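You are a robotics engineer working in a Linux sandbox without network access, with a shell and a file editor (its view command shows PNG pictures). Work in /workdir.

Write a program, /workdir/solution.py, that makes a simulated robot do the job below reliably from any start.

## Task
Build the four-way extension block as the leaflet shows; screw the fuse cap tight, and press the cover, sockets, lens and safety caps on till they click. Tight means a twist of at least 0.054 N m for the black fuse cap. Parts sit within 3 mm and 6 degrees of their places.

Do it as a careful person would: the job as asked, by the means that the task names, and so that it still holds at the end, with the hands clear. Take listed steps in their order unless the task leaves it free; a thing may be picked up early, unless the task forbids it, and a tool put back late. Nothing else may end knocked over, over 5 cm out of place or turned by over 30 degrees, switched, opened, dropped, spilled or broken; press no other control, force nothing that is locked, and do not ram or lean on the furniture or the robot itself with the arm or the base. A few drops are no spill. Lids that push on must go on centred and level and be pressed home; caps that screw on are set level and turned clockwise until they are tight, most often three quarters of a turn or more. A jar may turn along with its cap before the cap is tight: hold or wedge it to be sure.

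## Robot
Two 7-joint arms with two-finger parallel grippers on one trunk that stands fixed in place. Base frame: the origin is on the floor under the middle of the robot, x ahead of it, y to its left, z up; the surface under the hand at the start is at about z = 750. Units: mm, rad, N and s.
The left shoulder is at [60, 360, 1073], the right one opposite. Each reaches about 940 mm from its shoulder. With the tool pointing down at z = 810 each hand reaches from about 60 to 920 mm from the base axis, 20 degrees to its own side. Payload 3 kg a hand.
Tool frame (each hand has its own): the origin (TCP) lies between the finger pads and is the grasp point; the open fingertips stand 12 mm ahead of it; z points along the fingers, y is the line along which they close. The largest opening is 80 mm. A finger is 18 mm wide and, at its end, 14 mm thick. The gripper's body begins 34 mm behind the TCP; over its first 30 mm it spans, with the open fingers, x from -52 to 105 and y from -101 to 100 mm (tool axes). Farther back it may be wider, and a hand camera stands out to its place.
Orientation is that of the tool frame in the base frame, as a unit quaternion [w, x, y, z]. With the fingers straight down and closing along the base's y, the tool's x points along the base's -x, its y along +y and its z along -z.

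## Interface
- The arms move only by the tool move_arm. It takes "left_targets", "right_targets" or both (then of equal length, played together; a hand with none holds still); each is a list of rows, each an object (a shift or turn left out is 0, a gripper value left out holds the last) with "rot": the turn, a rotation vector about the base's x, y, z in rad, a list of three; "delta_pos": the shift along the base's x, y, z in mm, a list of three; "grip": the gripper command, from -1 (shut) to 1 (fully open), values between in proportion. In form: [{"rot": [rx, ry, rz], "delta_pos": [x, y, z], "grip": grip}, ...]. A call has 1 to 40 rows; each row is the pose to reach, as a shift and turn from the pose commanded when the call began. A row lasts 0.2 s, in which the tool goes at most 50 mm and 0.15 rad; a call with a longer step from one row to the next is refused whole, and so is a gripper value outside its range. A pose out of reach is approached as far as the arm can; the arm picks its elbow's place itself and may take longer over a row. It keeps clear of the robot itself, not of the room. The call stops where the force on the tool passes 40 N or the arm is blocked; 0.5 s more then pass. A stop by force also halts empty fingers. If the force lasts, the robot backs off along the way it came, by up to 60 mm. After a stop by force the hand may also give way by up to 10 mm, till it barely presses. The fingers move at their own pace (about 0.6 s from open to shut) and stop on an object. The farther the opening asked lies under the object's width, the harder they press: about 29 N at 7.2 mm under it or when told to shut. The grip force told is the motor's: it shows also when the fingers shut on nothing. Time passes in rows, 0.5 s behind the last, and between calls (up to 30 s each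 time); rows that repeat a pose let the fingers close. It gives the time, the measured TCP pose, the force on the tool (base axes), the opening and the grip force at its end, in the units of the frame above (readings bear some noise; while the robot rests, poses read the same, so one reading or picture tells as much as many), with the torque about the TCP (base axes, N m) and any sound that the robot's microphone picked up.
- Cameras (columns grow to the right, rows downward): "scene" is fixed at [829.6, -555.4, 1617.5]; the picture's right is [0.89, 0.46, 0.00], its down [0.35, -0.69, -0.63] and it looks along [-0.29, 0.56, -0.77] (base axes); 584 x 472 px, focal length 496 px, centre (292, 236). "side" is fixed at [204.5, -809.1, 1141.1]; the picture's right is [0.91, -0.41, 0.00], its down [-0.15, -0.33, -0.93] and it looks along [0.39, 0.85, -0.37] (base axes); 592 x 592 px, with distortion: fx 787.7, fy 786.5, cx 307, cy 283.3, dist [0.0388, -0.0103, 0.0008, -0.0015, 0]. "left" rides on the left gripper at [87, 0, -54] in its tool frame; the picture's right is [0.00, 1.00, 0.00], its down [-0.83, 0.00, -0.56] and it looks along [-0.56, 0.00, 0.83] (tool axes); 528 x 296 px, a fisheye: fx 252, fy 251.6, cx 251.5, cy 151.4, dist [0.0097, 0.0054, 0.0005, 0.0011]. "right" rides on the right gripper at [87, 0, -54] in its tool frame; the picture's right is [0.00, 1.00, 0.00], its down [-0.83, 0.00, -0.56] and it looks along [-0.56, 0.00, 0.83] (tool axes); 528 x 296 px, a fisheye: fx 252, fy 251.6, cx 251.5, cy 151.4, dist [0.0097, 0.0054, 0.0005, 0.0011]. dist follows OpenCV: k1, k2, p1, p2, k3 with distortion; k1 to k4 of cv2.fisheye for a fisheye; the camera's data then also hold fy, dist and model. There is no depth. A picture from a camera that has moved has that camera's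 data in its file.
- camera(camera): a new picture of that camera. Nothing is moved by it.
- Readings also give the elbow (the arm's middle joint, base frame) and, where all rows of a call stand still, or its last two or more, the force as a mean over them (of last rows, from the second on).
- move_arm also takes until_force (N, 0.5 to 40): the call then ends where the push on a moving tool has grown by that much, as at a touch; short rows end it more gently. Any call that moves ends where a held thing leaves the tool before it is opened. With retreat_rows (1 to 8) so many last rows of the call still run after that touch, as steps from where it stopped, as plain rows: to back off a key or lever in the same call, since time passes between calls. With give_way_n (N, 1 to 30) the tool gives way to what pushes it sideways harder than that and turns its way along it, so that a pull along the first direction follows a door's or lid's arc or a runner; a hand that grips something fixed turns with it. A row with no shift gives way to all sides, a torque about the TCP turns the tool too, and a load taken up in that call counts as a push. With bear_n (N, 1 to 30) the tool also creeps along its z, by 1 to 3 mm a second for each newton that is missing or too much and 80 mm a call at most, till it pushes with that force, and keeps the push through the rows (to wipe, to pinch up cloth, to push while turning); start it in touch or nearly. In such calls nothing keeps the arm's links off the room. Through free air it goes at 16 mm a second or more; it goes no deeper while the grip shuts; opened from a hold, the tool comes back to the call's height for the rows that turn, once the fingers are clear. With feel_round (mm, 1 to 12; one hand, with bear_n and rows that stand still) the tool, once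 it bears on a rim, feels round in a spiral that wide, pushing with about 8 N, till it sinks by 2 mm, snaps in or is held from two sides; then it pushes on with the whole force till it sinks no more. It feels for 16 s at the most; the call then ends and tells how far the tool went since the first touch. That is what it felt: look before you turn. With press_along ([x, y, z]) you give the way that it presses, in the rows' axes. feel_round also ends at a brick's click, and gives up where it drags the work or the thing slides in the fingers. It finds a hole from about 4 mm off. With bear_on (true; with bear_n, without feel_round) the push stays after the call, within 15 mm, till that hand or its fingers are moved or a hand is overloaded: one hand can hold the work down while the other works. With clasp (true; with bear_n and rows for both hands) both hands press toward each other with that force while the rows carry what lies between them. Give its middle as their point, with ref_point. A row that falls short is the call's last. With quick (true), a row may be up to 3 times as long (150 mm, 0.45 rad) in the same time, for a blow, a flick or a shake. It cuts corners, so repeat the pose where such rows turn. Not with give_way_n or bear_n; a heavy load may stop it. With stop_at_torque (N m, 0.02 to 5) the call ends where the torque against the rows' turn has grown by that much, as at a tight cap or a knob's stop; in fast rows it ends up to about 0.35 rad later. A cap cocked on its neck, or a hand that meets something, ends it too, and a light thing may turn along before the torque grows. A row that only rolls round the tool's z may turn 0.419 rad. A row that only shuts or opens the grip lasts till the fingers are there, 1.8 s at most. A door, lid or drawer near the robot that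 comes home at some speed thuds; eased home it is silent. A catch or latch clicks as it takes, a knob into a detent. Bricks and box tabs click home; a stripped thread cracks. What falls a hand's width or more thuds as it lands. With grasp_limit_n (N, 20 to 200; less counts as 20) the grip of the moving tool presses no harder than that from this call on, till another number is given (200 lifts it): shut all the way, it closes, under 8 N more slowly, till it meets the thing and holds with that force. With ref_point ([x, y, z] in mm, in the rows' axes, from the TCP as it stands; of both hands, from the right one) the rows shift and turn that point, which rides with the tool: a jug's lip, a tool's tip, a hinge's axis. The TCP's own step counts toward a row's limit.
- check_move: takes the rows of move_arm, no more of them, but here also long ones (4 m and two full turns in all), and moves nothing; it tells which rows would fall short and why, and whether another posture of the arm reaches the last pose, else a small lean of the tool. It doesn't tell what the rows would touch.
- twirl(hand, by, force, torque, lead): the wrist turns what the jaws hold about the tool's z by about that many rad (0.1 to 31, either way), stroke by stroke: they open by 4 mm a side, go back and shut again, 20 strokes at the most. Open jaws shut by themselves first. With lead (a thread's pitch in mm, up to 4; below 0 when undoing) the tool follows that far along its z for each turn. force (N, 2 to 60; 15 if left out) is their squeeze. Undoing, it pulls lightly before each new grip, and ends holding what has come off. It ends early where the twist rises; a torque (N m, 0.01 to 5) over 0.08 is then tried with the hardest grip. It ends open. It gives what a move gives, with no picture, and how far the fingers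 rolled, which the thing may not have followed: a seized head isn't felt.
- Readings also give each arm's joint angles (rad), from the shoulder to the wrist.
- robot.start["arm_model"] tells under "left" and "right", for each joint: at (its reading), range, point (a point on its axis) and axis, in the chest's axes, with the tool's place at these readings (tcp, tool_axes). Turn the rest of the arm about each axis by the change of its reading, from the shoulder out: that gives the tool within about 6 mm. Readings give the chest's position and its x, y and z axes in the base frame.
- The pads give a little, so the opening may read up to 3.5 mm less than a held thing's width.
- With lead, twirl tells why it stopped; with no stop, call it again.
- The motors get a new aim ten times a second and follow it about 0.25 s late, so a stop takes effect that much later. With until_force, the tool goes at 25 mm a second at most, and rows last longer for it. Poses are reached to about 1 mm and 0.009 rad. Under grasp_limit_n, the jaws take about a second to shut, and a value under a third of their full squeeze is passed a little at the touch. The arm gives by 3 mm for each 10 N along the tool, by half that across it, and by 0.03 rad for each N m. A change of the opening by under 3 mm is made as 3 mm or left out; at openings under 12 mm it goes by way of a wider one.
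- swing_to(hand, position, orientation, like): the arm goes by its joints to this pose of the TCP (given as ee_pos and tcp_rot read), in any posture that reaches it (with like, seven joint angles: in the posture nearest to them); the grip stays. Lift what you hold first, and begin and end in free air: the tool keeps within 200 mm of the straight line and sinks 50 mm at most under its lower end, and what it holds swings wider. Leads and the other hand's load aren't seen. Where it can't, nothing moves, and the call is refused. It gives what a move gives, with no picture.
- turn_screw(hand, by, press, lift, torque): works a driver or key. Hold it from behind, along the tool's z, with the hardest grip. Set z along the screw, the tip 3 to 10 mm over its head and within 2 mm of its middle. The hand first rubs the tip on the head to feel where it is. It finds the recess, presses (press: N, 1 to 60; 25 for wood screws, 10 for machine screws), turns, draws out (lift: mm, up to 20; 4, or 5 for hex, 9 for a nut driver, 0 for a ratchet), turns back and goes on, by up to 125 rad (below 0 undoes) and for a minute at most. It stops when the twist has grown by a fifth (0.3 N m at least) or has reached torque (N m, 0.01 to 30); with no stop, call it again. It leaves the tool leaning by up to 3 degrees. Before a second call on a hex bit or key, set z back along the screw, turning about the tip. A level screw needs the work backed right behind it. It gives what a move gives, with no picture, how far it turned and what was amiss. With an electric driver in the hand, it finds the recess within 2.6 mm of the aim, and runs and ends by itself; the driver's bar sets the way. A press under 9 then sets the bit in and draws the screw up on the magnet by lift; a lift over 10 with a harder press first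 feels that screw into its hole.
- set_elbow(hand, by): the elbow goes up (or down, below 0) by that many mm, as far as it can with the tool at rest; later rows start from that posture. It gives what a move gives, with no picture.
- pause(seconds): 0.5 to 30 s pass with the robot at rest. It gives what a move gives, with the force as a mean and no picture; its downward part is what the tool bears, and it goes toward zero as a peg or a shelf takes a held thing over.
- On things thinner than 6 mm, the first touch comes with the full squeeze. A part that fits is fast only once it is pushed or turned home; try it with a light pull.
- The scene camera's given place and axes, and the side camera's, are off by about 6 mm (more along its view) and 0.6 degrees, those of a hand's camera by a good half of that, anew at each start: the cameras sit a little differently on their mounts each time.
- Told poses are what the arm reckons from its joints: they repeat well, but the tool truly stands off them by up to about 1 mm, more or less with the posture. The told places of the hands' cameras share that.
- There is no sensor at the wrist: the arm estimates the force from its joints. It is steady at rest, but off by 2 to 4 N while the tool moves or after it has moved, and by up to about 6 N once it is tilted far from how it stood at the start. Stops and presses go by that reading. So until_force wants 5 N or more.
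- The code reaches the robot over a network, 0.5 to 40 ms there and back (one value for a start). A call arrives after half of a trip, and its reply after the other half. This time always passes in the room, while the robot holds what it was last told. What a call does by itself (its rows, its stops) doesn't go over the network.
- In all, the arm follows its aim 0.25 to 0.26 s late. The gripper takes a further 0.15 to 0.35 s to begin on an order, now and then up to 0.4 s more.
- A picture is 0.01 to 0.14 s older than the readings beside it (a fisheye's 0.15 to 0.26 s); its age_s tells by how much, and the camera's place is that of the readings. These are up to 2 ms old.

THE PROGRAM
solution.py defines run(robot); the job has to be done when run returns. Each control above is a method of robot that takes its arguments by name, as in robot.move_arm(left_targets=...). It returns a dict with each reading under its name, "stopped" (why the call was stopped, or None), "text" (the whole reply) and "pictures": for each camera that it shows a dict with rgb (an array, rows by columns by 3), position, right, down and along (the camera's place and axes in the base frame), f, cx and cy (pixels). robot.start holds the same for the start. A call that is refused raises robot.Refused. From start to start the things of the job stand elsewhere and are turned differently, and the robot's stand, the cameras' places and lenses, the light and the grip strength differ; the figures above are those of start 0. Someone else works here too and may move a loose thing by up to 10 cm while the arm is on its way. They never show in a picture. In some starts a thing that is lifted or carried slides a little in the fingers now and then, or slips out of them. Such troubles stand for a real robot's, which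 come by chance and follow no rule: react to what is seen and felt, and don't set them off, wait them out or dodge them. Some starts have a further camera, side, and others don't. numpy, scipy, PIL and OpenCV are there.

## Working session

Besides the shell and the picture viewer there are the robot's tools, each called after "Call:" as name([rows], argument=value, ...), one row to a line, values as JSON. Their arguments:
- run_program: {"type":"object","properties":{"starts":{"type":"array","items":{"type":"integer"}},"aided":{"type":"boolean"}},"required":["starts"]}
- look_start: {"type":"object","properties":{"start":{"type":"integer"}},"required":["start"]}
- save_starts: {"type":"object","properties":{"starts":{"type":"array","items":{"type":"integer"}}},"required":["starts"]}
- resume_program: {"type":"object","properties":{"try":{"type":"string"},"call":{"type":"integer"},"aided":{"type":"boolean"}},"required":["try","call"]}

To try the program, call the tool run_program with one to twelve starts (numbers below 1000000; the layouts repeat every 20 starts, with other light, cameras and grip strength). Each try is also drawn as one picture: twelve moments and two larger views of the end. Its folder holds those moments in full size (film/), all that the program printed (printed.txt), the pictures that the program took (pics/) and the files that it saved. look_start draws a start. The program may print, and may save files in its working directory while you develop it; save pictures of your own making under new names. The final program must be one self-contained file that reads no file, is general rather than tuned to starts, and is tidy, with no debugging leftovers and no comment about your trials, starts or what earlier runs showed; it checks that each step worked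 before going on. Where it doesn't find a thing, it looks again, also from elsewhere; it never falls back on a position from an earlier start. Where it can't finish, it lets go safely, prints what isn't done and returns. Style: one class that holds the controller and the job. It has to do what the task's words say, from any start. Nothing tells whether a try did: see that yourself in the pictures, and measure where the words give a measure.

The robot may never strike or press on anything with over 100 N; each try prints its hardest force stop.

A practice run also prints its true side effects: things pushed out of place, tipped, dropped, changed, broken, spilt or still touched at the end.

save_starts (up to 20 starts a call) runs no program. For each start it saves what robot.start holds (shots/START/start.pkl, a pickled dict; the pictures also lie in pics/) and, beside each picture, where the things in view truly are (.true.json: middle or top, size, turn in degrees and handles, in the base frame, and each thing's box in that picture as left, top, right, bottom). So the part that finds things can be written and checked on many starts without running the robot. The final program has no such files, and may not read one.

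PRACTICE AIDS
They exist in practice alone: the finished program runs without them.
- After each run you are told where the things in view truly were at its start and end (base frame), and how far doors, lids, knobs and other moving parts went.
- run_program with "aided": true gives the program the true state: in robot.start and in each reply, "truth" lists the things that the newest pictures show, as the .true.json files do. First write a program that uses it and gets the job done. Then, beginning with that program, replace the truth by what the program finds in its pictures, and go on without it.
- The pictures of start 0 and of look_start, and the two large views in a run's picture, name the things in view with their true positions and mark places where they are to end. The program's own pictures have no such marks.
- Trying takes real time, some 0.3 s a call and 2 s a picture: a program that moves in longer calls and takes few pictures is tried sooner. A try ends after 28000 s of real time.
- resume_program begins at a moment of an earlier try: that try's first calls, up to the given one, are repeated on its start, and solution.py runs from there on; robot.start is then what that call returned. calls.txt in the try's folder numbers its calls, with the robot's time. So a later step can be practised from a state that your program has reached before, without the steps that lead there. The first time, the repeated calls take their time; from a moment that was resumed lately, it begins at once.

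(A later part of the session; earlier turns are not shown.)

```bash
cd /workdir && cat src/d_job.py
```

```text
# ----------------------------------------------------------------------------------- arms

LONGEST_STRETCH = 710
ROLL_MIDDLE, ROLL_RANGE = -0.785, 2.6


def wrist_of(arm, tool):
    """For a tool pose: the wrist's distance from the shoulder and the angle of the last joint."""
    flange = carry(inverse(tool), arm.shoulder) + (0, 0, 207)
    roll = wrapped(arm.side * np.arctan2(flange[1], flange[0]), ROLL_MIDDLE)
    return np.hypot(length(flange[:2]) - 88, flange[2]), roll


def effort(arm, tool):
    """How awkward a tool pose, and the way down to it, is for the arm; infinite out of reach."""
    stretch, roll = wrist_of(arm, tool)
    if max(stretch, wrist_of(arm, raised(tool, 60))[0]) > LONGEST_STRETCH or abs(roll - ROLL_MIDDLE) > ROLL_RANGE:
        return np.inf
    return 0.04 * roll ** 2 + stretch / 2000 + max(stretch - 685, 0) / 50


def within_reach(arm, tool):
    """The tool pose, drawn toward the shoulder as far as it takes to reach it."""
    for _ in range(200):
        if wrist_of(arm, tool)[0] > LONGEST_STRETCH + 3:
            tool = shift(*3 * unit(arm.shoulder[:2] - tool[:2, 3])) @ tool
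    return tool


def posture_of(arm, tool):
    """A tool pose as x, y, z, lean about x and y, and yaw; the yaw is one that the wrist can make."""
    axis = np.cross((0, 0, -1), tool[:3, 2])
    lean = unit(axis) * np.arctan2(length(axis), -tool[2, 2])
    level = spin(*-lean) @ tool @ DOWN
    outward = np.arctan2(*(tool[:2, 3] - arm.shoulder[:2])[::-1])
    yaw = wrapped(np.arctan2(level[1, 0], level[0, 0]), outward + arm.side * ROLL_MIDDLE)
    return np.r_[tool[:3, 3], lean[:2], yaw]


def tool_at(posture):
    return shift(*posture[:3]) @ spin(*posture[3:5]) @ spin(z=posture[5]) @ DOWN


# ------------------------------------------------------------------------------------ job

TOUCH_N, PRESS_N = 7, 30
CAP_TORQUE, CAP_PITCH, CAP_TURNS = 0.12, 1.5, 3
BROAD = 40
SLIPS = (0, 0), (4, 0), (-4, 0), (0, 4), (0, -4)
SPIRAL = np.reshape([(0.16 * angle * np.sin(angle), 0.16 * angle * np.cos(angle))
                     for angle in np.sqrt(np.arange(1, 61) * 9.0)], (-1, 3, 2))


class Job:
    """Drives both arms and keeps track of the block, the loose parts and the fitted ones."""

    def __init__(self, robot):
        self.robot = robot
        self.arms = [Record(name=name, side=side, mount=MOUNT, gain=None, block=None, held=None,
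                            shoulder=np.add(robot.start["chest position"], robot.start["arm_model"][name]["point"][0]))
                     for name, side in (("left", 1), ("right", -1))]
        self.block = shift(z=TABLE_Z + BOARD_THICKNESS)
        self.loose, self.fitted, self.decoys = [], [], []
        self.covered = np.mgrid[-100:215:5, -440:440:5, 0:1].reshape(3, -1).T
        self.clicks = 0
        self.note(robot.start)
        for arm in self.arms:
            arm.aim = arm.pose

    def run(self):
        try:
            self.find_block()
            self.take_stock()
            for kind, goal in LEAFLET[len(self.fitted):]:
                self.fit(kind, goal)
            print("The extension block is built.")
        except (RuntimeError, self.robot.Refused) as trouble:
            print(f"Stopped: {trouble}. Not fitted: {', '.join(kind.name for kind, _ in LEAFLET[len(self.fitted):])}.")
        for arm in self.arms:
            if arm.held:
                self.set_down(arm, arm.held.way.source)
            self.park(arm)

    # ---- moving

    def note(self, reply):
        """Takes the readings of a reply."""
        for arm in self.arms:
            arm.pose = shift(*reply[arm.name + "_ee_pos"])
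            arm.pose[:3, :3] = Rotation.from_quat(np.roll(reply[arm.name + "_tcp_rot"], -1)).as_matrix()
            arm.opening = reply[arm.name + "_opening"]
            if arm.held and arm.opening < min(arm.held.opening - 3, 0.6 * arm.held.opening):
                arm.held = None
        self.listen(reply)

    def listen(self, reply):
        self.clicks += any(line.startswith("heard") and ("snap" in line or "click" in line)
                           for line in reply["text"].splitlines())

    def move(self, arm, poses, opening=None, touching=False, **options):
        """Plays tool poses as rows and tells whether they ran to their end.

        arm.aim is where the last command puts the tool in free air; readings there correct it."""
        steps = [step_between(arm.aim, pose) for pose in poses]
        grip = {} if opening is None else {"grip": min(opening, 80) / 40 - 1}
        rows = [{"delta_pos": step[:3].tolist(), "rot": step[3:].tolist(), **grip} for step in steps]
        reply = self.robot.move_arm(**{arm.name + "_targets": rows}, **options)
        self.note(reply)
        finished = not reply["stopped"] and "out of reach" not in reply["text"]
        error = step_between(poses[-1], arm.pose)
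        share = 1 if not finished else 0 if touching else 1 if length(error[:3]) > 2 else 0.3
        arm.aim = nudge(poses[-1], share * error)
        return finished

    def clear_above(self, arm, tool):
        """The tool pose, raised till the hand and what it holds pass over everything."""
        bodies = hand_bodies(tool, arm.opening) + ([(arm.held.body, tool @ arm.held.pose)] if arm.held else [])
        lowest = min(carry(pose, body.corners)[:, 2].min() for body, pose in bodies)
        highest = max(carry(pose, body.corners)[:, 2].max() for body, pose in self.things())
        return raised(tool, max(highest + 12 - lowest, 0))

    def travel(self, arm, target, opening=None):
        """Goes up, across and down to a tool pose, and tells whether it got there."""
        start, end = posture_of(arm, arm.aim), posture_of(arm, target)
        count = int(max(length(end[:3] - start[:3]) / 38, length(end[3:] - start[3:]) / 0.13)) + 2
        across = [within_reach(arm, self.clear_above(arm, tool_at(posture)))
                  for posture in np.linspace(start, end, count)]
        corners = [arm.aim, across[0], *across, across[-1], target]
        path = [pose for leg in zip(corners, corners[1:]) for pose in straight(*leg)]
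        return all(self.move(arm, path[n:n + 20], opening) for n in range(0, len(path), 20))

    def lower(self, arm, target, force, stride=2.0):
        """Sinks to a tool pose, or till the push grows by force; gives the height left over it."""
        self.move(arm, straight(arm.aim, target, stride)[:40], touching=True, until_force=force)
        return arm.pose[2, 3] - target[2, 3]

    def set_opening(self, arm, opening):
        self.move(arm, [arm.aim], opening, touching=True)

    def rise(self, arm, by):
        self.move(arm, straight(arm.aim, raised(arm.aim, by), 15))

    def park(self, arm):
        """Takes a hand out of the other one's way."""
        rest = shift(*arm.shoulder + (300, 10 * arm.side, -50)) @ DOWN
        if length(step_between(arm.pose, rest)[:3]) > 10:
            self.travel(arm, rest)

    def call_up(self, arm):
        self.park(self.arms[arm is self.arms[0]])

    # ---- seeing

    def things(self, block=None, without=None):
        """The block and the loose parts, as (body, pose)."""
        block = self.block if block is None else block
        return [(BASE.body, block), *[(kind.body, block @ goal) for kind, goal in self.fitted],
                *[(item.body, item.pose) for item in self.loose if item is not without]]

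    def ground(self, place):
        """The height of the mat or the table at a place."""
        under = carry(inverse(self.block), [[*place, self.block[2, 3] - BOARD_THICKNESS / 2]])
        return self.block[2, 3] - BOARD_THICKNESS * (gap_to(BOARD, under)[0] > 0)

    def look(self, arm):
        """A new view from a hand at rest."""
        self.note(self.robot.pause(seconds=0.5))
        reply = self.robot.camera(camera=arm.name)
        self.listen(reply)
        view = view_of(reply["pictures"][arm.name])
        view.tool = view.eye @ inverse(MOUNT)
        view.tool[:3, 3] = arm.pose[:3, 3]
        view.eye = view.tool @ arm.mount
        view.gain = white_balance(view) if arm.gain is None else arm.gain
        view.screens = [(FINGER, view.tool @ spin(z=turn) @ shift(y=arm.opening / 2)) for turn in (0, np.pi)]
        if all(other.gain is not None for other in self.arms):
            shown = pixels_at(view.image, project(view.lens, carry(inverse(view.eye) @ self.block, self.covered)))
            self.covered = self.covered[likeness(shown * view.gain, "mat") < 0.6]
        return view

    def look_from(self, arm, tool, opening=80):
        self.call_up(arm)
        self.travel(arm, within_reach(arm, self.clear_above(arm, tool)), opening)
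        return self.look(arm)

    def find_pads(self, arm, view):
        """Roughly places a hand's camera by where it shows the open finger pads."""
        guesses = [view.tool @ MOUNT @ shift(*offset) @ inverse(MOUNT)
                   for offset in itertools.product((-4, 0, 4), (-4, 0, 4), (-10, 0, 10))]
        bare = Record(**{**vars(view), "eye": view.tool @ MOUNT, "screens": []})
        pads = clearest(measure([bare], OPEN_PADS, guess, (6, 6, 6, 1e-4, 1e-4, 1e-4), reaches=(7, 5, 3, 2))
                        for guess in guesses)
        arm.mount = inverse(pads.pose) @ bare.eye
        view.eye = view.tool @ arm.mount

    def find_block(self):
        """Looks over the table for the base, then measures it with each hand."""
        for x, y in ((560, 130), (560, -60), (640, 280), (400, 200), (400, -200), (620, -280)):
            arm = self.arms[y < 0]
            view = self.look_from(arm, shift(x, y, TABLE_Z + 220) @ DOWN)
            self.find_pads(arm, view)
            found = search(view, BASE, lambda place: TABLE_Z + BOARD_THICKNESS, np.array([x + 60, y]), 300, tries=6)
            if found and found[0].score > CLEAR and all(self.calibrate(arm, found[0].pose) for arm in self.arms):
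                self.block = nudge(self.arms[0].block, step_between(*[arm.block for arm in self.arms]) / 2)
                return
        raise RuntimeError("the base was not found")

    def calibrate(self, arm, block):
        """Finds how the camera sits on a hand, and where that hand has the base, from views all round."""
        views, arm.block = [], block
        for y, z, yaw in ((60, 210, 0), (105, 130, 0), (105, 80, 60), (105, 80, -90), (105, 110, -165)):
            tool = shift(*carry(arm.block, (0, 0, z)) + (0, arm.side * y, 0)) @ spin(z=arm.side * yaw * DEG) @ DOWN
            views.append(self.look_from(arm, tool))
            if len(views) == 1:
                self.find_pads(arm, views[0])
            sights = [sight(view, BASE.body) for view in views] + [(view, OPEN_PADS, []) for view in views]

            def mount_and_block(step):
                return nudge(np.eye(4), step[:6]) @ arm.mount, nudge(arm.block, step[6:])

            def place(step):
                mount, base = mount_and_block(step)
                return [inverse(view.tool @ mount) @ base for view in views] + [inverse(mount)] * len(views)

            spread = (1, 1, 1, 0.006, 0.006, 0.006, 8, 8, 2, 1e-4, 1e-4, 0.03)
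            fit = fit_edges(sights, place, spread, (7, 5, 4, 3, 2, 2))
            arm.mount, arm.block = mount_and_block(fit.unknowns)
        arm.gain, arm.mat_z = views[0].gain, arm.block[2, 3]
        return fit.quality > 0.4

    def survey(self):
        """Views of the whole work place, one by one."""
        for arm in self.arms[::-1]:
            for x, y in ((50, 130), (50, 350), (-140, 350), (-140, 130)):
                yield self.look_from(arm, shift(*self.block[:3, 3] + (x, arm.side * y, 150)) @ DOWN)

    def spot(self, kind, views):
        """Adds the parts of a kind that are still missing, as far as the views show them."""
        found = [item for view in views
                 for item in search(view, kind, self.ground, carry(view.tool, (-35, 0, 0))[:2], 210, self.things(),
                                    tries=8 if kind is SOCKET else 2)]
        for item in found:
            item.kind = kind
            item.score *= 0.7 ** sum(length(middle(item) - place) < 15 for place in self.decoys)
        self.loose += apart(found)[:self.missing(kind)]

    def missing(self, kind):
        return sum(other is kind for other, _ in LEAFLET[len(self.fitted):]) - len(self.stock(kind))

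    def stock(self, kind):
        return [item for item in self.loose if item.kind is kind]

    def forget(self, item):
        self.loose = [other for other in self.loose if other is not item]

    def take_stock(self):
        """Finds the loose parts, beginning with those that are hardest to mistake."""
        views, self.loose = list(self.survey()), []
        for kind in (COVER, SWITCH, GREEN, BLUE, BROWN, SAFETY_CAP, SOCKET, LENS, INLET, FUSE_CAP, FUSE):
            if self.missing(kind):
                self.spot(kind, views)

    def track_block(self, arm, view):
        """Measures the block anew, by its outermost parts that sit fast."""
        members = [(BASE, np.eye(4)), *self.fitted]
        fast = [n for n, (kind, _) in enumerate(members) if kind is COVER or kind is SOCKET] or [0]
        things = self.things(arm.block) + ([(arm.held.body, view.tool @ arm.held.pose)] if arm.held else [])
        sights = [sight(view, things[n][0], things[:n] + things[n + 1:]) for n in fast]

        def fit_from(start, spread):
            fit = fit_edges(sights, lambda step: [inverse(view.eye) @ nudge(start, step) @ members[n][1] for n in fast],
                            spread)
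            return Record(pose=nudge(start, fit.unknowns), score=fit.quality * min(1, fit.support / 20))

        flat = levelled(arm.block, arm.mat_z)
        seen = fit_from(flat, (1, 1, 0.2, 1e-4, 1e-4, 0.005))
        seen = unless_beaten(seen, [fit_from(shift(x, y, 1) @ flat, (3, 3, 1.5, 0.01, 0.03, 0.015))
                                    for x, y in ((0, 0), (0, 7), (0, -7), (5, 0), (-5, 0))])
        if seen.score > CLEAR:
            arm.block = seen.pose

    def track_held(self, arm, view):
        """Measures how the part sits in the fingers: as it was gripped, unless it clearly slid."""
        held = arm.held

        def fit_from(pose, spread):
            return measure([view], held.body, pose, spread, self.things(arm.block), frame=view.tool)

        gripped = view.tool @ held.gripped
        seen = unmoved = fit_from(gripped, (0.5, 0.3, 0.1, 1e-3, 1e-3, 1e-3))
        seen = unless_beaten(seen, [fit_from(shift(*x * view.tool[:3, 0] - (0, 0, drop)) @ gripped,
                                             (2, 0.3, 1, 1e-3, 1e-3, 1e-3)) for x in (-4, 0, 4) for drop in (0, 3, 7)])
        if held.body.span[:2].min() > BROAD:
            seen = unless_beaten(seen, [fit_from(view.tool @ spin(y=turn) @ inverse(view.tool) @ seen.pose,
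                                                 (2, 0.3, 1, 1e-3, 0.1, 1e-3)) for turn in (-0.1, 0, 0.1)])
        held.pose = inverse(view.tool) @ seen.pose
        if seen is not unmoved:
            held.gripped = held.pose

    # ---- planning

    def approach(self, arm, kind, grip, pose, obstacles):
        """The easiest of a part's like poses at which the hand has room for a grip: (effort, pose)."""
        poses = [pose @ spin(z=2 * np.pi * n / kind.turns) for n in range(kind.turns)]
        for cost, n in sorted((effort(arm, like @ grip.frame), n) for n, like in enumerate(poses)):
            if cost < np.inf and not any(collide(*pair) for pair in itertools.product(
                    obstacles, hand_bodies(poses[n] @ grip.frame, grip.width))):
                return cost, poses[n]
        return np.inf, None

    def transfer(self, item, start, end, final):
        """The cheapest way to take a part from one pose to another in one grip."""
        obstacles = [(BOARD, self.block), (SURROUNDINGS, self.block), *self.things(without=item)]
        best = Record(cost=np.inf, arm=None, item=item)
        for grip, arm in itertools.product(item.kind.grips, self.arms):
            upright = grip.frame[2, 2] < -0.999
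            if grip.cost >= best.cost or final and not (grip.central and (upright or item.kind is not FUSE_CAP)):
                continue
            taking, source = self.approach(arm, item.kind, grip, start, obstacles)
            if grip.cost + taking < best.cost:
                leaving, target = self.approach(arm, item.kind, grip, end, obstacles)
                if grip.cost + taking + leaving < best.cost:
                    best = Record(cost=grip.cost + taking + leaving, arm=arm, item=item, grip=grip, source=source,
                                  target=inverse(self.block) @ target, final=final)
        return best

    def free_places(self, item):
        """Poses on bare mat where a part can be set down, the handiest for both arms first."""
        body, others = item.kind.body, self.things(without=item)
        places = [self.block @ shift(x, y) for x in (-76, 0, 76, 120, 180) for y in range(-400, 401, 40)]
        for pose in sorted(places, key=lambda pose: max(length(pose[:3, 3] - arm.shoulder) for arm in self.arms)):
            covered = carry(inverse(pose) @ self.block, self.covered)[:, :2]
            if not (np.abs(covered) < body.span[:2] / 2 + 14).all(1).any() and not any(
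                    collide((body, pose), other) for other in others):
                yield pose

    def plan(self, item, goal):
        """The next transfer for a part: to its goal, or to a place where it can be gripped anew."""
        goal = self.block @ goal
        best = self.transfer(item, item.pose, goal, True)
        detour = 12 if item.kind is LENS or item.kind is FUSE or item.kind is SAFETY_CAP else 2
        tries = 3 if best.cost > detour + 1 else 0
        for place in self.free_places(item) if tries else ():
            first = self.transfer(item, item.pose, place, False)
            if first.cost < np.inf:
                first.cost += detour + self.transfer(item, place, goal, True).cost
            best = min(best, first, key=lambda way: way.cost)
            tries -= 1 if first.cost < np.inf else 0.2
            if tries <= 0:
                break
        return best

    # ---- taking

    def settle(self, views, item):
        """A loose part's pose from two views: level on what bears it, unless it clearly leans."""
        others, centre = self.things(without=item), middle(item)
        ray = (centre - views[0].eye[:3, 3]) / (centre[2] - views[0].eye[2, 3])
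        levels = {ground + way.rest[2, 3] for way in item.kind.stances for ground in levels_near(self.ground, centre)}
        flat = clearest(measure(views, item.body, levelled(shift(*(z - item.pose[2, 3]) * ray) @ item.pose, z),
                                (3, 3, 0.15, 1e-4, 1e-4, 0.15), others, reaches=WIDE) for z in levels)
        leaning = [measure(views, item.body, shift(*z * ray) @ item.pose, FREE, others, reaches=WIDE)
                   for z in (-6, 0, 6)]
        return unless_beaten(flat, leaning, 1.1 if item.body.span[:2].min() > BROAD else 1.4)

    def confirm(self, view, item):
        """Updates a loose part's pose from a close view, and tells whether it is still there."""
        others, kind = self.things(without=item), item.kind
        seen = clearest([measure([view], item.body, shift(*slip) @ item.pose, FLAT, others) for slip in SLIPS]
                        + search(view, kind, self.ground, middle(item)[:2], 20 + kind.body.span.max() / 4, others))
        if seen.score > CLEAR:
            item.body, item.pose = seen.body, seen.pose
        return seen.score > CLEAR

    def look_for(self, arm, kind, place):
        """Looks round a place for a part that is not where it was thought to be."""
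        self.spot(kind, [self.look_from(arm, shift(place[0] - 30, place[1], self.block[2, 3] + 150) @ DOWN)])

    def take(self, way, goal):
        """Looks closely at a part and picks it up; gives the transfer begun, or None."""
        arm, item = way.arm, way.item
        aside = min((raised(way.source @ way.grip.frame @ spin(z=turn), 55) for turn in (-0.8, 0.8)),
                    key=lambda tool: abs(wrist_of(arm, tool)[1] - ROLL_MIDDLE))
        first = self.look_from(arm, aside)
        if not self.confirm(first, item):
            self.decoys.append(middle(item))
            self.forget(item)
            self.look_for(arm, item.kind, middle(item))
            return None
        way = self.plan(item, goal)
        if way.arm is not arm:
            return None
        item.pose = way.source
        second = self.look_from(arm, raised(item.pose @ way.grip.frame, 25), way.grip.width + 14)
        item.pose = self.settle([first, second], item).pose
        seen = measure([second], item.body, item.pose, (1, 1, 0.01, 1e-4, 1e-4, 0.03), self.things(without=item))
        if seen.score < 0.8 * CLEAR:
            return None
        item.pose = seen.pose
        way = self.plan(item, goal)
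        return way if way.arm is arm and self.pinch(way) else None

    def pinch(self, way):
        """Closes the fingers on a measured part and lifts it; tells whether they met its width."""
        arm, grip = way.arm, way.grip
        tool = way.source @ grip.frame
        if not self.travel(arm, raised(tool, 22), grip.width + 9) or self.lower(arm, tool, TOUCH_N, 4) > 2.5:
            self.rise(arm, 30)
            self.take_stock()
            return False
        self.set_opening(arm, 0)
        if abs(arm.opening - grip.width + 0.7) > 2.5:
            self.set_opening(arm, max(arm.opening, grip.width) + 8)
            self.rise(arm, 30)
            return False
        offset = step_between(np.eye(4), inverse(arm.pose) @ tool) * (1, 0, 1, 0, 1, 0)
        pose = nudge(np.eye(4), offset) @ inverse(grip.frame)
        arm.held = Record(body=way.item.kind.body, pose=pose, gripped=pose, way=way, opening=arm.opening)
        self.forget(way.item)
        self.rise(arm, 25)
        return True

    # ---- fitting

    def line_up(self, arm, target, heights):
        """Brings the held part over a pose on the block; gives the tool pose that seats it, or None."""
        for height in heights:
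            if arm.held:
                self.travel(arm, raised(arm.block @ target @ inverse(arm.held.pose), height))
            view = self.look(arm)
            if not arm.held:
                return None
            self.track_held(arm, view)
            self.track_block(arm, view)
        return arm.block @ target @ inverse(arm.held.pose)

    def rub(self, arm, seat, offsets):
        """Slides the held part through offsets from its seat under a light push; tells whether it sank."""
        height = arm.pose[2, 3]
        self.move(arm, [shift(x, y, height - seat[2, 3] - 1.8) @ seat for x, y in offsets], touching=True)
        return arm.pose[2, 3] < height - 0.6

    def insert(self, arm, kind, seat):
        """Lowers the held part into its place, feeling round where it catches; tells whether it is in."""
        clicks, pressed = self.clicks, 0
        self.move(arm, straight(arm.aim, raised(seat, kind.travel + 3)))
        for arc in [None, *SPIRAL]:
            if not arm.held:
                return False
            if arc is not None and not self.rub(arm, seat, arc):
                continue
            left = self.lower(arm, shift(z=seat[2, 3] - arm.aim[2, 3] - 4) @ arm.aim, TOUCH_N) - 4
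            if kind.clicks and left < kind.slack and self.clicks == clicks:
                self.press(arm)
                pressed += 1
            if self.clicks > clicks or pressed > 1 or left < kind.slack and not kind.clicks:
                return True
        return pressed > 0

    def press(self, arm, force=PRESS_N):
        self.lower(arm, raised(arm.aim, -20), force, 1.0)

    def release(self, arm):
        """Takes the load off the fingers, opens them and rises."""
        arm.held = None
        self.move(arm, [shift(*arm.pose[:3, 3] - arm.aim[:3, 3]) @ arm.aim], touching=True)
        self.set_opening(arm, max(arm.opening + 8, 13))
        self.rise(arm, 35)

    def set_down(self, arm, pose):
        """Leaves the held part at a pose on the table."""
        seat = self.line_up(arm, inverse(arm.block) @ pose, [22])
        if seat is not None:
            self.lower(arm, raised(seat, -5), TOUCH_N)
        if arm.held:
            kind = arm.held.way.item.kind
            self.loose.append(Record(kind=kind, body=kind.body, pose=pose))
            self.release(arm)

    def twirl(self, arm, by):
        """Turns the fuse cap; gives how far the fingers rolled and whether the twist stopped them."""
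        reply = self.robot.twirl(hand=arm.name, by=by, torque=CAP_TORQUE, lead=float(np.sign(by)) * CAP_PITCH)
        self.note(reply)
        arm.aim = arm.pose
        return reply["fingers rolled"], "torque" in (reply["stopped"] or "")

    def screw_tight(self, arm):
        """Runs the cap down its whole thread and gives it a last twist; tells whether it is tight."""
        rolled = 0
        for _ in range(8):
            turn, stopped = self.twirl(arm, 24)
            rolled += turn
            if arm.opening < 5:
                return False
            if stopped and turn < 0.5 and rolled > (CAP_TURNS - 0.7) * 2 * np.pi:
                self.set_opening(arm, 0)
                self.move(arm, [arm.aim @ spin(z=0.03 * n) for n in range(1, 6)], touching=True)
                return True
            if stopped and turn < 0.5:
                self.twirl(arm, -rolled - 0.5)
                rolled = 0
        return False

    def prod(self, arm, point):
        """Presses on a point of the block with the shut fingers."""
        ways = [shift(*carry(arm.block, point)) @ spin(z=yaw) @ grip.frame
                for grip in PRODS for yaw in np.arange(4) * np.pi / 4]
        tool = min(ways, key=lambda tool: effort(arm, tool) + 30 * (1 + tool[2, 2]))
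        self.travel(arm, raised(tool, 12), 0)
        self.lower(arm, raised(tool, -4), TOUCH_N)
        self.press(arm, PRESS_N + 5)
        self.rise(arm, 35)

    def inspect(self, arm, kind, goal):
        """Where a part that was let go at its goal has come to lie, or None if it is not there."""
        view = self.look(arm)
        self.fitted.append((kind, goal))
        self.track_block(arm, view)
        self.fitted.pop()
        home, others, tip = arm.block @ goal, self.things(arm.block), min(kind.travel / kind.body.span[1], 0.2)
        seen = unless_beaten(measure([view], kind.body, home, (1.5, 1.5, 0.3, 1e-3, 1e-3, 0.04), others),
                             [measure([view], kind.body, home @ shift(z=share * kind.travel) @ spin(x=turn), FREE, others)
                              for share, turn in ((0, 0), (1, 0), (0.5, tip), (0.5, -tip))], 1.5)
        return seen if seen.score > FAINT else None

    def mount(self, way):
        """Brings the held part home; tells whether it sits there as it should."""
        arm, kind, clicks = way.arm, way.item.kind, self.clicks
        for heights in ((30, 6), (6,), (6,)):
            seat = self.line_up(arm, way.target, np.add(heights, kind.travel))
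            if seat is None:
                return False
            if self.insert(arm, kind, seat):
                break
        else:
            if arm.held:
                self.set_down(arm, way.source)
            return False
        fast = self.screw_tight(arm) if kind is FUSE_CAP else False
        self.release(arm)
        seen = self.inspect(arm, kind, way.target)
        sits = seen is not None and misfit(kind.body, seen.pose, arm.block @ way.target) < 3.5
        for y in (-53, 78, -153) if kind is COVER else (0,):
            if sits and kind.clicks and self.clicks == clicks:
                self.prod(arm, carry(way.target, (0, y, kind.body.high[2])))
        if self.clicks > clicks if kind.clicks else fast if kind is FUSE_CAP else sits:
            return True
        if seen is not None:
            self.loose.append(Record(kind=kind, body=kind.body, pose=seen.pose))
        return False

    def fit(self, kind, goal):
        """Does one step of the leaflet.  Of like parts the lowest goes first, while there is most room."""
        for _ in range(10):
            ways = [self.plan(item, goal) for item in self.stock(kind)]
            way = min(ways, key=lambda way: way.cost + way.item.pose[2, 3] / 10, default=None)
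            if way is None or way.arm is None:
                self.take_stock()
                continue
            way = self.take(way, goal)
            if way is None:
                continue
            if not way.final:
                self.set_down(way.arm, self.block @ way.target)
            elif self.mount(way):
                self.fitted.append((kind, goal))
                return
            if self.missing(kind):
                self.look_for(way.arm, kind, way.arm.pose[:2, 3])
        raise RuntimeError(f"the {kind.name} could not be fitted")


PRODS = grips("y", 0, 0)


def run(robot):
    Job(robot).run()
```

```bash
cd /workdir && cat dev/tail.py dev/build.sh dev/lib3.py dev/ed.py dev/gf.py dev/sh.py
```

```text
# ======== dev only
import pickle,time,traceback,os,sys
np.set_printoptions(precision=1,suppress=True,linewidth=220)
LOG=None;VIEWS=[];CALLS=[0];TRUTH={};JOB=[None]
KEYS={'inlet':'inlet','switch':'switch','brown rail':'brown','green rail':'green c','blue rail':'blue c','cover':'block cover','fuse':'cartridge','fuse cap':'fuse cap','lens':'lens','socket':'socket','safety cap':'safety','base':'block base'}
ALLK=[BASE,INLET,SWITCH,BROWN,GREEN,BLUE,COVER,FUSE,FUSE_CAP,LENS,SOCKET,SAFETY_CAP]
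def log(*a):
    if LOG: print(f'[{CALLS[0]}]',*a,file=LOG,flush=True)
def fs(s): return '('+' '.join(f'{v:.1f}' for v in s[:3])+'|'+' '.join(f'{v/DEG:.1f}' for v in s[3:])+')'
def fp(p): return fs(step_between(np.eye(4),p))
def fv(v): return '('+' '.join(f'{x:.1f}' for x in v)+')'
def kind_by_body(b): return [k for k in ALLK if k.body is b or any(w.body is b for w in k.stances)][0]
def tr(body,pose):
    k=kind_by_body(body);m=carry(pose,(k.body.low+k.body.high)/2)
    L=[t for t in TRUTH.get('now',[]) if KEYS[k.name] in t['name'] and 'centre' in t]
    if not L: return ''
    t=min(L,key=lambda t:length(m-t['centre']));p=360/k.turns
    return f"T-err{fv(m-t['centre'])} yaw {(np.arctan2(pose[1,0],pose[0,0])/DEG-t['yaw']-90+p/2)%p-p/2:.0f} Ttilt {t['tilt']}"
class Spy:
    def __init__(s,r): s.r=r;s.start=r.start;s.Refused=r.Refused
    def __getattr__(s,n):
        f=getattr(s.r,n)
        def g(**kw):
            o=f(**kw);CALLS[0]+=1
            who=[x.name for x in traceback.extract_stack()[:-1] if hasattr(Job,x.name) and x.name not in('move','run','fit')]
            if n=='camera':
                if o.get('truth'): TRUTH['now']=o['truth']
                return o
            if n=='pause' and 'heard' not in o['text']: return o
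            if n=='twirl' and 'fingers rolled' not in o: log(list(o));o['fingers rolled']=float(o['text'].split('fingers rolled:')[1].split()[0])
            h=kw.get('hand') or ('left' if 'left_targets' in kw else 'right')
            extra=[t[:110] for t in o['text'].split('\n') if not t.startswith(('left_','right_','chest','time_s','left joints','right joints','stopped','stops so far'))]
            st=o['stopped'] and ('touch' if 'as much as was asked' in o['stopped'] else o['stopped'][:150])
            log('  ' if who[-1:] not in(['travel'],['rise']) or st or extra else '    ~','/'.join(who[-2:]),h[0],f"t{o['time_s']:.0f}",fv(o[h+'_ee_pos']),'F',fv(o[h+'_force']),'op',o[h+'_opening'],st or '',extra or '')
            return o
        return g
def wrap(name,before=None,after=None):
    if not hasattr(Job,name): return
    f=getattr(Job,name)
    def g(self,*a,**k):
        c=before(self,*a,**k) if before else None
        r=f(self,*a,**k)
        if after: after(self,r,c,*a,**k)
        return r
    setattr(Job,name,g)
SHARED=[x for k in ALLK for x in [k,k.body]+[w.body for w in k.stances]+list(k.stances)]+[FINGER]
class Pk(pickle.Pickler):
    def persistent_id(s,o):
        if isinstance(o,Record):
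            for k in ALLK:
                if o is k: return ('k',k.name)
                if o is k.body: return ('b',k.name)
                for i,w in enumerate(k.stances):
                    if o is w.body: return ('sb',k.name,i)
                    if o is w: return ('s',k.name,i)
            if o is FINGER: return ('f',)
            if hasattr(o,'lens'): return ('v',{k:v for k,v in vars(o).items() if k not in('image','valid')})
class Up(pickle.Unpickler):
    def persistent_load(s,p):
        if p[0]=='f': return FINGER
        if p[0]=='v':
            v=view_of(p[1]['lens']);vars(v).update(p[1]);return v
        k=[k for k in ALLK if k.name==p[1]][0]
        return k if p[0]=='k' else k.body if p[0]=='b' else k.stances[p[2]] if p[0]=='s' else k.stances[p[2]].body
def dump(o,f):
    with open(f,'wb') as h: Pk(h).dump(o)
def undump(f): return Up(open(f,'rb')).load()
import io
def blob(o):
    b=io.BytesIO();Pk(b).dump(o);return b.getvalue()
def unblob(b): return Up(io.BytesIO(b)).load()
REC={'views':{},'states':{}}
def state(j,views=True): return {k:v for k,v in vars(j).items() if k!='robot' and (views or k!='survey_views')}
def a_look(j,v,c,arm):
    v.n=CALLS[0];v.hand=arm.name;v.truth=TRUTH.get('now');v.who='/'.join(x.name for x in traceback.extract_stack() if hasattr(Job,x.name) and x.name not in('run','look','look_from'))
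    REC['views'][v.n]=blob((v,state(j,False)))
LAST=[]
_measure=measure
def measure(*a,**k):
    r=_measure(*a,**k);LAST.append(r);del LAST[300:-60];return r
_fit=fit_edges;LF=[None]
def fit_edges(*a,**k):
    LF[0]=_fit(*a,**k);return LF[0]
def b_fit(j,kind,goal,*a):
    log('=====',kind.name,len(j.fitted),f'cpu {time.process_time():.0f}');REC['states'][CALLS[0]]=blob(state(j,False))
def install():
    wrap('look',None,a_look)
    wrap('fit',b_fit)
    wrap('calibrate',None,lambda j,r,c,arm,b:log('calib',arm.name,r,f'q{LF[0].quality:.2f}',fs(step_between(MOUNT,arm.mount)),fp(arm.block),tr(BASE.body,arm.block)))
    wrap('spot',lambda j,*a,**k:len(j.loose),lambda j,r,c,kind,*a,**k:[log('spot',kind.name,f'{i.score:.2f}',fp(i.pose)) for i in j.loose[c:]] or log('spot',kind.name,'NONE'))
    wrap('track_block',lambda *a:UB.clear(),lambda j,r,c,arm,*a:log(' block',*UB,fp(arm.block),tr(BASE.body,arm.block)))
    wrap('track_held',lambda j,arm,*a:(UB.clear(),arm.held.gripped)[1],lambda j,r,c,arm,v,*a:log(' held',*UB,fp(arm.held.pose@inverse(c)),tr(arm.held.body,v.tool@arm.held.pose)))
    wrap('settle',lambda *a:UB.clear(),lambda j,r,c,*a:log(' settle',*UB,fp(r.pose)))
    wrap('confirm',lambda *a:LAST.clear(),lambda j,r,c,v,it:log(' confirm',r,f'{max(i.score for i in LAST[:5]):.2f} {max(i.score for i in LAST):.2f}',fp(it.pose)))
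    wrap('pinch',lambda j,w:log(' pinch',w.arm.name,'final' if w.final else 'RELAY',f'cost {w.cost:.1f} w{w.grip.width} s{LAST[-1].score:.2f}',fs(posture_of(w.arm,w.source@w.grip.frame)),'->',fs(posture_of(w.arm,j.block@w.target@w.grip.frame)),tr(w.item.body,w.source)),lambda j,r,c,w:r or log(' PINCH FAILED'))
    wrap('take',None,lambda j,r,c,*a:r or log(' TAKE FAILED',f'{LAST[-1].score:.2f}' if LAST else ''))
    wrap('insert',lambda j,arm,k,seat,*a:log(' seat',fv(seat[:3,3])),lambda j,r,c,*a:r or log(' INSERT FAILED'))
    wrap('inspect',None,lambda j,r,c,arm,k,g,*a:log(' inspect',UB[-1],*(['NONE'] if r is None else [fs(step_between(arm.block@g,r.pose)),f'misfit {misfit(k.body,r.pose,arm.block@g):.1f}']),tr(k.body,j.block@g)))
    wrap('screw_tight',lambda *a:log(' capyaw',[t['yaw'] for t in TRUTH.get('now',[]) if 'fuse cap' in t['name']]))
    wrap('mount',None,lambda j,r,c,*a:r or log(' MOUNT FAILED'))
UB=[]
_ub=unless_beaten
def unless_beaten(e,rv,*a):
    r=_ub(e,rv,*a);UB.append(f"{e.score:.2f}{'>' if r is e else '<<'}{clearest(rv).score:.2f}");return r
def run(robot):
    global LOG
    LOG=open('log.txt','w');install();j=Job(Spy(robot))
    try:
        if RESUME:
            R=pickle.load(open(RESUME[0],'rb'));vars(j).update(unblob(R['states'][RESUME[1]]));[vars(a).setdefault('mat_z',762.3) for a in j.arms];CALLS[0]=RESUME[1]
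            j.find_block=lambda:None;ts=j.take_stock
            def once(*a): del j.take_stock,j.find_block
            j.take_stock=once
        if STOP: del LEAFLET[STOP:]
        if EXPERIMENT: EXPERIMENT(j)
        else: j.run()
    except Exception: log(traceback.format_exc());print(traceback.format_exc()[-600:])
    log('END',f'cpu {time.process_time():.0f}');pickle.dump(REC,open('rec.pkl','wb'))
RESUME=None;STOP=None;EXPERIMENT=None
#!/bin/bash
# usage: build.sh [extra python lines]
cd /workdir; cat src/[a-d]_*.py dev/tail.py > solution.py; for l in "$@"; do echo "$l" >> solution.py; done; python3 -c "import solution"
import sys,pickle,glob,time,re,json
exec(''.join(open(f).read() for f in sorted(glob.glob('/workdir/src/[a-d]_*.py'))+['/workdir/dev/tail.py']))
from mont import mont
exec('def draw'+open('/workdir/dev/lib2.py').read().split('def draw')[1])
_R={}
def rec(run):
    if run not in _R: _R[run]=pickle.load(open(sorted(glob.glob(f'/workdir/runs/*{run}/rec.pkl'))[-1],'rb'))
    return _R[run]
def get(run,n):
    v,s=unblob(rec(run)['views'][n]);j=Job.__new__(Job);vars(j).update(s);[vars(a).setdefault("mat_z",762.3) for a in j.arms];[a.held and vars(a.held).setdefault("gripped",a.held.pose) for a in j.arms];TRUTH['now']=v.truth or [];CALLS[0]=n
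    return v,j,j.arms[v.hand=='right']
LOG=sys.stdout
def label(im,t): cv2.putText(im,str(t),(3,14),0,.5,(0,255,255));return im
def crop_at(v,im,point,scale,size):
    c=project(v.lens,carry(inverse(v.eye),point));h,w=v.valid.shape
    return cv2.getRectSubPix(im,(int(size[0]*scale),int(size[1]*scale)),(float(round((w-1-c[0])*scale)),float(round((h-1-c[1])*scale))))
def show(run,n,scale=2.5,size=(208,150),over=True):
    v,j,arm=get(run,n);it=j.things(arm.block);c=carry(v.tool,(0,0,45))
    if arm.held:
        j.track_held(arm,v)
    if arm.held: it=[(arm.held.body,v.tool@arm.held.pose)]+it;c=carry(v.tool,(0,0,22))
    im=draw(v,it if over else [],scale,gain=float(v.gain[1])*1.2)
    return label(crop_at(v,im,c,scale,size) if size else im,f'{n} {v.who[-25:]}')
def truths(v,k): return [t for t in (v.truth or []) if KEYS[k.name] in t['name'] and 'yaw' in t]
def tpose(t): return shift(*t['centre'][:2],t['foot_top_z'][0]+.3)@spin(z=(t['yaw']+90)*DEG)
def tile(v,body,pose,over=True,px=260,mm=60,g=1.8,txt=''):
    c=carry(pose,(body.low+body.high)/2);sz=mm*252/length(c-v.eye[:3,3]);sc=min(px/sz,6)
    im=crop_at(v,draw(v,[(body,pose)] if over else [],sc,gain=float(v.gain[1])*g),c,sc,(sz,sz))
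    return label(cv2.resize(im,(px,px)),txt or v.n)
class F:
    def __init__(s,p): s.p=p if p.startswith('/') else '/workdir/'+p;s.s=open(s.p).read()
    def rep(s,a,b,n=1):
        assert s.s.count(a)==n,(s.s.count(a),a)
        s.s=s.s.replace(a,b);open(s.p,'w').write(s.s);return s
    def between(s,a,b,new):
        i=s.s.index(a);j=s.s.index(b,i);s.s=s.s[:i]+new+s.s[j:];open(s.p,'w').write(s.s);return s
G,K,V,J,T=F('src/a_geom.py'),F('src/b_kit.py'),F('src/c_vision.py'),F('src/d_job.py'),F('dev/tail.py')
from lib3 import *
import lib3
def gfit(make,p,samples,steps=(.4,.2),spread=(.5,.5,.3,.002,.002,.01)):
    def ev(p):
        b=make(**p);t=0
        for v,pose,others in samples:
            lib3._measure([v],b,pose,spread,others,reaches=(3,2,2));t+=lib3.LF[0].quality
        return t/len(samples)
    best=ev(p);print('start',round(best,3))
    for st in steps:
        for k in p:
            for sg in (1,-1):
                moved=False
                while True:
                    q=dict(p);q[k]=round(p[k]+sg*st,2)
                    if q[k]<0.05: break
                    try: e=ev(q)
                    except Exception: break
                    if e>best+.0015: best,p,moved=e,q,True
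                    else: break
                if moved: break
        print(round(best,3),p,flush=True)
    return p
def bias(b,samples):
    for v,pose,others in samples:
        r=lib3._measure([v],b,pose,(2,2,.05,.001,.001,.01),others)
        print(v.n,f'{r.score:.2f}',fv(v.tool[:3,:3].T@(r.pose[:3,3]-pose[:3,3])),end='; ')
    print()
from lib3 import *
a=sys.argv[1:];o={}
if a[0]=='-n': o['over']=False;a=a[1:]
if a[0]=='-f': o.update(scale=1,size=None);a=a[1:]
ims=[]
for x in a:
    if not x.isdigit(): run=x
    else: ims.append(show(run,int(x),**o))
mont(ims,'/workdir/tmp/m.png',min(3,len(ims)))
```

```bash
cd /workdir && ls runs | tail -15 && ls runs/010_start47 && grep -c . runs/010_start*/log.txt && grep -l 'leant' runs/010_start*/log.txt; grep -n "leant\|blocked\|out of reach" runs/010_start*/log.txt | cut -c1-260 | head -40; grep -h "fingers rolled'" runs/010_start40/log.txt | head -2 | cut -c1-600; grep -h "\['" runs/010_start40/log.txt | grep -v " F " | head -2 | cut -c1-800
```

```text
007_start2
008_start2
009_start2
010_start40
010_start41
010_start43
010_start44
010_start45
010_start47
010_start48
010_start49
010_start50
010_start51
010_start54
010_start56
calls.txt
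film
film.png
log.txt
pics
printed.txt
rec.pkl
solution.py
runs/010_start40/log.txt:600
runs/010_start41/log.txt:315
runs/010_start43/log.txt:483
runs/010_start44/log.txt:236
runs/010_start45/log.txt:177
runs/010_start47/log.txt:352
runs/010_start48/log.txt:582
runs/010_start49/log.txt:611
runs/010_start50/log.txt:337
runs/010_start51/log.txt:247
runs/010_start54/log.txt:497
runs/010_start56/log.txt:378
runs/010_start43/log.txt
runs/010_start47/log.txt
runs/010_start50/log.txt
runs/010_start43/log.txt:27:[59]    look_from/travel l t103 (703.2 348.0 911.5) F (1.1 0.4 -0.6) op 80.0 stopped in row 6 (left hand): the arm was blocked; the commanded pose is now the measured one ['the left forearm leant on something, up to 45 N']
runs/010_start43/log.txt:28:[62]    look_from/travel l t107 (588.1 130.1 912.3) F (0.0 1.1 -1.6) op 80.0  ['the left forearm leant on something, up to 6 N']
runs/010_start43/log.txt:45:[65]    look_from/travel l t141 (805.7 371.9 859.6) F (1.8 2.3 -0.8) op 80.0 stopped in row 13 (left hand): the arm was blocked; the commanded pose is now the measured one ['the left forearm leant on something, up to 28 N']
runs/010_start43/log.txt:47:[68]    look_from/travel l t145 (851.9 429.6 820.1) F (2.7 0.1 -1.2) op 42.0  ['the left forearm leant on something, up to 21 N']
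runs/010_start43/log.txt:71:[90]    look_from/travel l t174 (753.2 280.6 836.1) F (2.3 1.3 -0.1) op 80.0 stopped in row 8 (left hand): the arm was blocked (forearm on something outside); the commanded pose is now the measured one ['the left forearm leant on so
runs/010_start43/log.txt:73:[93]    look_from/travel l t177 (752.8 319.3 856.5) F (2.3 1.8 -1.5) op 80.0 stopped in row 7 (left hand): the arm was blocked; the commanded pose is now the measured one ['the left forearm leant on something, up to 23 N']
runs/010_start43/log.txt:76:[96]    look_from/travel l t180 (757.3 326.4 856.8) F (1.8 2.3 -0.9) op 80.0 stopped in row 4 (left hand): the arm was blocked (forearm on something outside); the commanded pose is now the measured one ['the left forearm leant on so
runs/010_start43/log.txt:78:[99]    look_from/travel l t186 (782.6 426.0 822.0) F (1.0 0.5 -2.7) op 40.0 stopped in row 10 (left hand): the arm was blocked (forearm on something outside); the commanded pose is now the measured one ['the left forearm leant on s
runs/010_start47/log.txt:26:[56]    look_from/travel l t102 (728.6 238.9 910.6) F (-1.2 1.0 0.8) op 80.2 stopped in row 8 (left hand): the arm was blocked (forearm on something outside); the commanded pose is now the measured one ['the left forearm leant on so
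runs/010_start47/log.txt:27:[59]    look_from/travel l t105 (672.2 254.6 911.8) F (-0.3 -1.0 1.9) op 80.2 stopped in row 6 (left hand): the arm was blocked; the commanded pose is now the measured one ['the left forearm leant on something, up to 66 N']
runs/010_start47/log.txt:28:[62]    look_from/travel l t109 (539.7 80.3 911.5) F (-0.5 -1.5 0.4) op 80.2  ['the left forearm leant on something, up to 8 N']
runs/010_start47/log.txt:45:[65]    look_from/travel l t142 (700.4 256.5 872.8) F (-2.2 1.3 -0.9) op 80.2 stopped in row 10 (left hand): the arm was blocked; the commanded pose is now the measured one ['the left forearm leant on something, up to 22 N']
runs/010_start47/log.txt:47:[68]    look_from/travel l t146 (711.4 261.5 883.3) F (-1.5 -0.2 0.1) op 80.2 stopped in row 4 (left hand): the arm was blocked (forearm on something outside); the commanded pose is now the measured one ['the left forearm leant on s
runs/010_start47/log.txt:50:[71]    look_from/travel l t149 (718.1 269.2 880.9) F (-1.0 0.9 1.2) op 80.2 stopped in row 5 (left hand): the arm was blocked (forearm on something outside); the commanded pose is now the measured one ['the left forearm leant on so
runs/010_start47/log.txt:52:[74]    look_from/travel l t153 (721.4 268.8 882.2) F (-1.4 0.5 -0.7) op 42.2 stopped in row 4 (left hand): the arm was blocked; the commanded pose is now the measured one ['the left forearm leant on something, up to 40 N', 'hardest
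runs/010_start47/log.txt:55:[77]    pinch/travel l t156 (725.8 273.9 878.0) F (-1.8 -0.7 1.8) op 36.9 stopped in row 5 (left hand): the arm was blocked (forearm on something outside); the commanded pose is now the measured one ['the left forearm leant on somet
runs/010_start47/log.txt:56:[78]    pinch/rise l t157 (725.3 274.3 882.6) F (-1.1 1.0 0.1) op 36.9 stopped in row 2 (left hand): the arm was blocked; the commanded pose is now the measured one ['the left forearm leant on something, up to 15 N', 'hardest press 
runs/010_start47/log.txt:57:[79]    park/travel l t158 (724.0 273.9 882.6) F (-0.2 -1.5 1.6) op 36.9 stopped in row 4 (left hand): the arm was blocked; the commanded pose is now the measured one ['the left forearm leant on something, up to 13 N', 'hardest pres
runs/010_start47/log.txt:59:[83]    park/travel l t164 (715.9 274.3 884.5) F (0.0 0.3 2.5) op 36.9 stopped in row 4 (left hand): the arm was blocked; the commanded pose is now the measured one ['the left forearm leant on something, up to 49 N', 'hardest press 
runs/010_start47/log.txt:60:[84]    look_from/travel r t167 (729.8 -399.4 911.8) F (0.0 -0.4 -1.5) op 80.2  ['the left forearm leant on something, up to 5 N', 'hardest press of base, trunk or arm so far: 58 N']
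runs/010_start47/log.txt:61:[87]    park/travel l t169 (711.9 273.6 885.3) F (-2.2 0.2 0.2) op 36.9 stopped in row 4 (left hand): the arm was blocked; the commanded pose is now the measured one ['the left forearm leant on something, up to 35 N', 'hardest press
runs/010_start47/log.txt:63:[91]    park/travel l t174 (692.8 276.2 890.9) F (-2.1 -1.0 -2.6) op 36.9 stopped in row 4 (left hand): the arm was blocked; the commanded pose is now the measured one ['the left forearm leant on something, up to 70 N', 'hardest pre
runs/010_start47/log.txt:64:[92]    look_from/travel r t177 (540.2 -178.7 911.6) F (0.2 -0.8 -0.2) op 80.2  ['the left forearm leant on something, up to 11 N', 'hardest press of base, trunk or arm so far: 58 N']
runs/010_start47/log.txt:65:[95]    park/travel r t181 (360.1 -369.5 1022.4) F (-1.0 -0.3 0.0) op 80.2  ['the left forearm leant on something, up to 8 N', 'hardest press of base, trunk or arm so far: 58 N']
runs/010_start47/log.txt:67:[99]    look_from/travel l t187 (730.0 297.5 912.0) F (-0.4 -1.2 -0.2) op 79.8 stopped in row 10 (left hand): the arm was blocked (forearm on something outside); the commanded pose is now the measured one ['the left forearm leant on
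runs/010_start47/log.txt:87:[108]    look_from/travel l t229 (680.1 237.0 875.9) F (-1.2 1.2 0.7) op 79.8 stopped in row 10 (left hand): the arm was blocked (forearm on something outside); the commanded pose is now the measured one ['the left forearm leant on 
runs/010_start47/log.txt:89:[111]    look_from/travel l t232 (693.7 250.8 870.6) F (-2.8 0.0 0.1) op 41.8 stopped in row 5 (left hand): the arm was blocked; the commanded pose is now the measured one ['the left forearm leant on something, up to 15 N', 'hardest
runs/010_start47/log.txt:92:[114]    pinch/travel l t236 (696.3 251.6 871.8) F (-1.6 0.7 0.2) op 36.9 stopped in row 4 (left hand): the arm was blocked (forearm on something outside); the commanded pose is now the measured one ['the left forearm leant on somet
runs/010_start47/log.txt:101:[133]    look_from/travel l t267 (729.7 245.5 912.0) F (-1.2 0.7 0.3) op 79.8 stopped in row 8 (left hand): the arm was blocked (forearm on something outside); the commanded pose is now the measured one ['the left forearm leant on 
runs/010_start47/log.txt:102:[136]    look_from/travel l t269 (729.0 245.2 911.7) F (-2.8 -0.4 -0.8) op 79.8 stopped in row 4 (left hand): the arm was blocked (forearm on something outside); the commanded pose is now the measured one ['the left forearm leant o
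runs/010_start47/log.txt:103:[139]    look_from/travel l t273 (538.9 80.2 911.6) F (-1.8 0.4 1.5) op 79.8  ['the left forearm leant on something, up to 13 N', 'hardest press of base, trunk or arm so far: 58 N']
runs/010_start47/log.txt:121:[142]    look_from/travel l t307 (644.9 198.1 883.4) F (1.0 1.2 2.4) op 79.8 stopped in row 8 (left hand): the arm was blocked (forearm on something outside); the commanded pose is now the measured one ['the left forearm leant on s
runs/010_start47/log.txt:123:[145]    look_from/travel l t309 (667.2 227.7 888.6) F (-1.4 0.0 1.1) op 79.8 stopped in row 5 (left hand): the arm was blocked (forearm on something outside); the commanded pose is now the measured one ['the left forearm leant on 
runs/010_start47/log.txt:126:[148]    park/travel l t312 (666.7 228.0 889.2) F (-0.4 0.3 -0.1) op 79.8 stopped in row 4 (left hand): the arm was blocked; the commanded pose is now the measured one ['the left forearm leant on something, up to 29 N', 'hardest pr
runs/010_start47/log.txt:127:[149]    look_from/travel r t316 (729.0 -179.7 911.8) F (-0.5 0.2 -0.7) op 80.2  ['the left forearm leant on something, up to 9 N', 'hardest press of base, trunk or arm so far: 58 N']
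runs/010_start47/log.txt:128:[152]    park/travel l t318 (649.0 232.2 894.9) F (-1.3 -1.0 0.8) op 79.8 stopped in row 4 (left hand): the arm was blocked; the commanded pose is now the measured one ['the left forearm leant on something, up to 75 N', 'hardest pr
runs/010_start47/log.txt:129:[153]    look_from/travel r t321 (728.6 -399.9 911.1) F (-0.2 0.6 -1.1) op 80.2  ['the left forearm leant on something, up to 12 N', 'hardest press of base, trunk or arm so far: 58 N']
runs/010_start47/log.txt:130:[156]    park/travel l t323 (645.0 233.5 896.3) F (0.0 0.0 1.2) op 79.8 stopped in row 4 (left hand): the arm was blocked; the commanded pose is now the measured one ['the left forearm leant on something, up to 41 N', 'hardest pres
runs/010_start47/log.txt:136:[168]    look_from/travel l t344 (728.5 220.7 911.4) F (-1.5 1.0 0.7) op 79.8 stopped in row 8 (left hand): the arm was blocked (forearm on something outside); the commanded pose is now the measured one ['the left forearm leant on 
runs/010_start47/log.txt:137:[171]    look_from/travel l t347 (702.7 228.2 910.0) F (-1.9 -0.7 0.3) op 79.8 stopped in row 5 (left hand): the arm was blocked; the commanded pose is now the measured one ['the left forearm leant on something, up to 47 N', 'harde
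```

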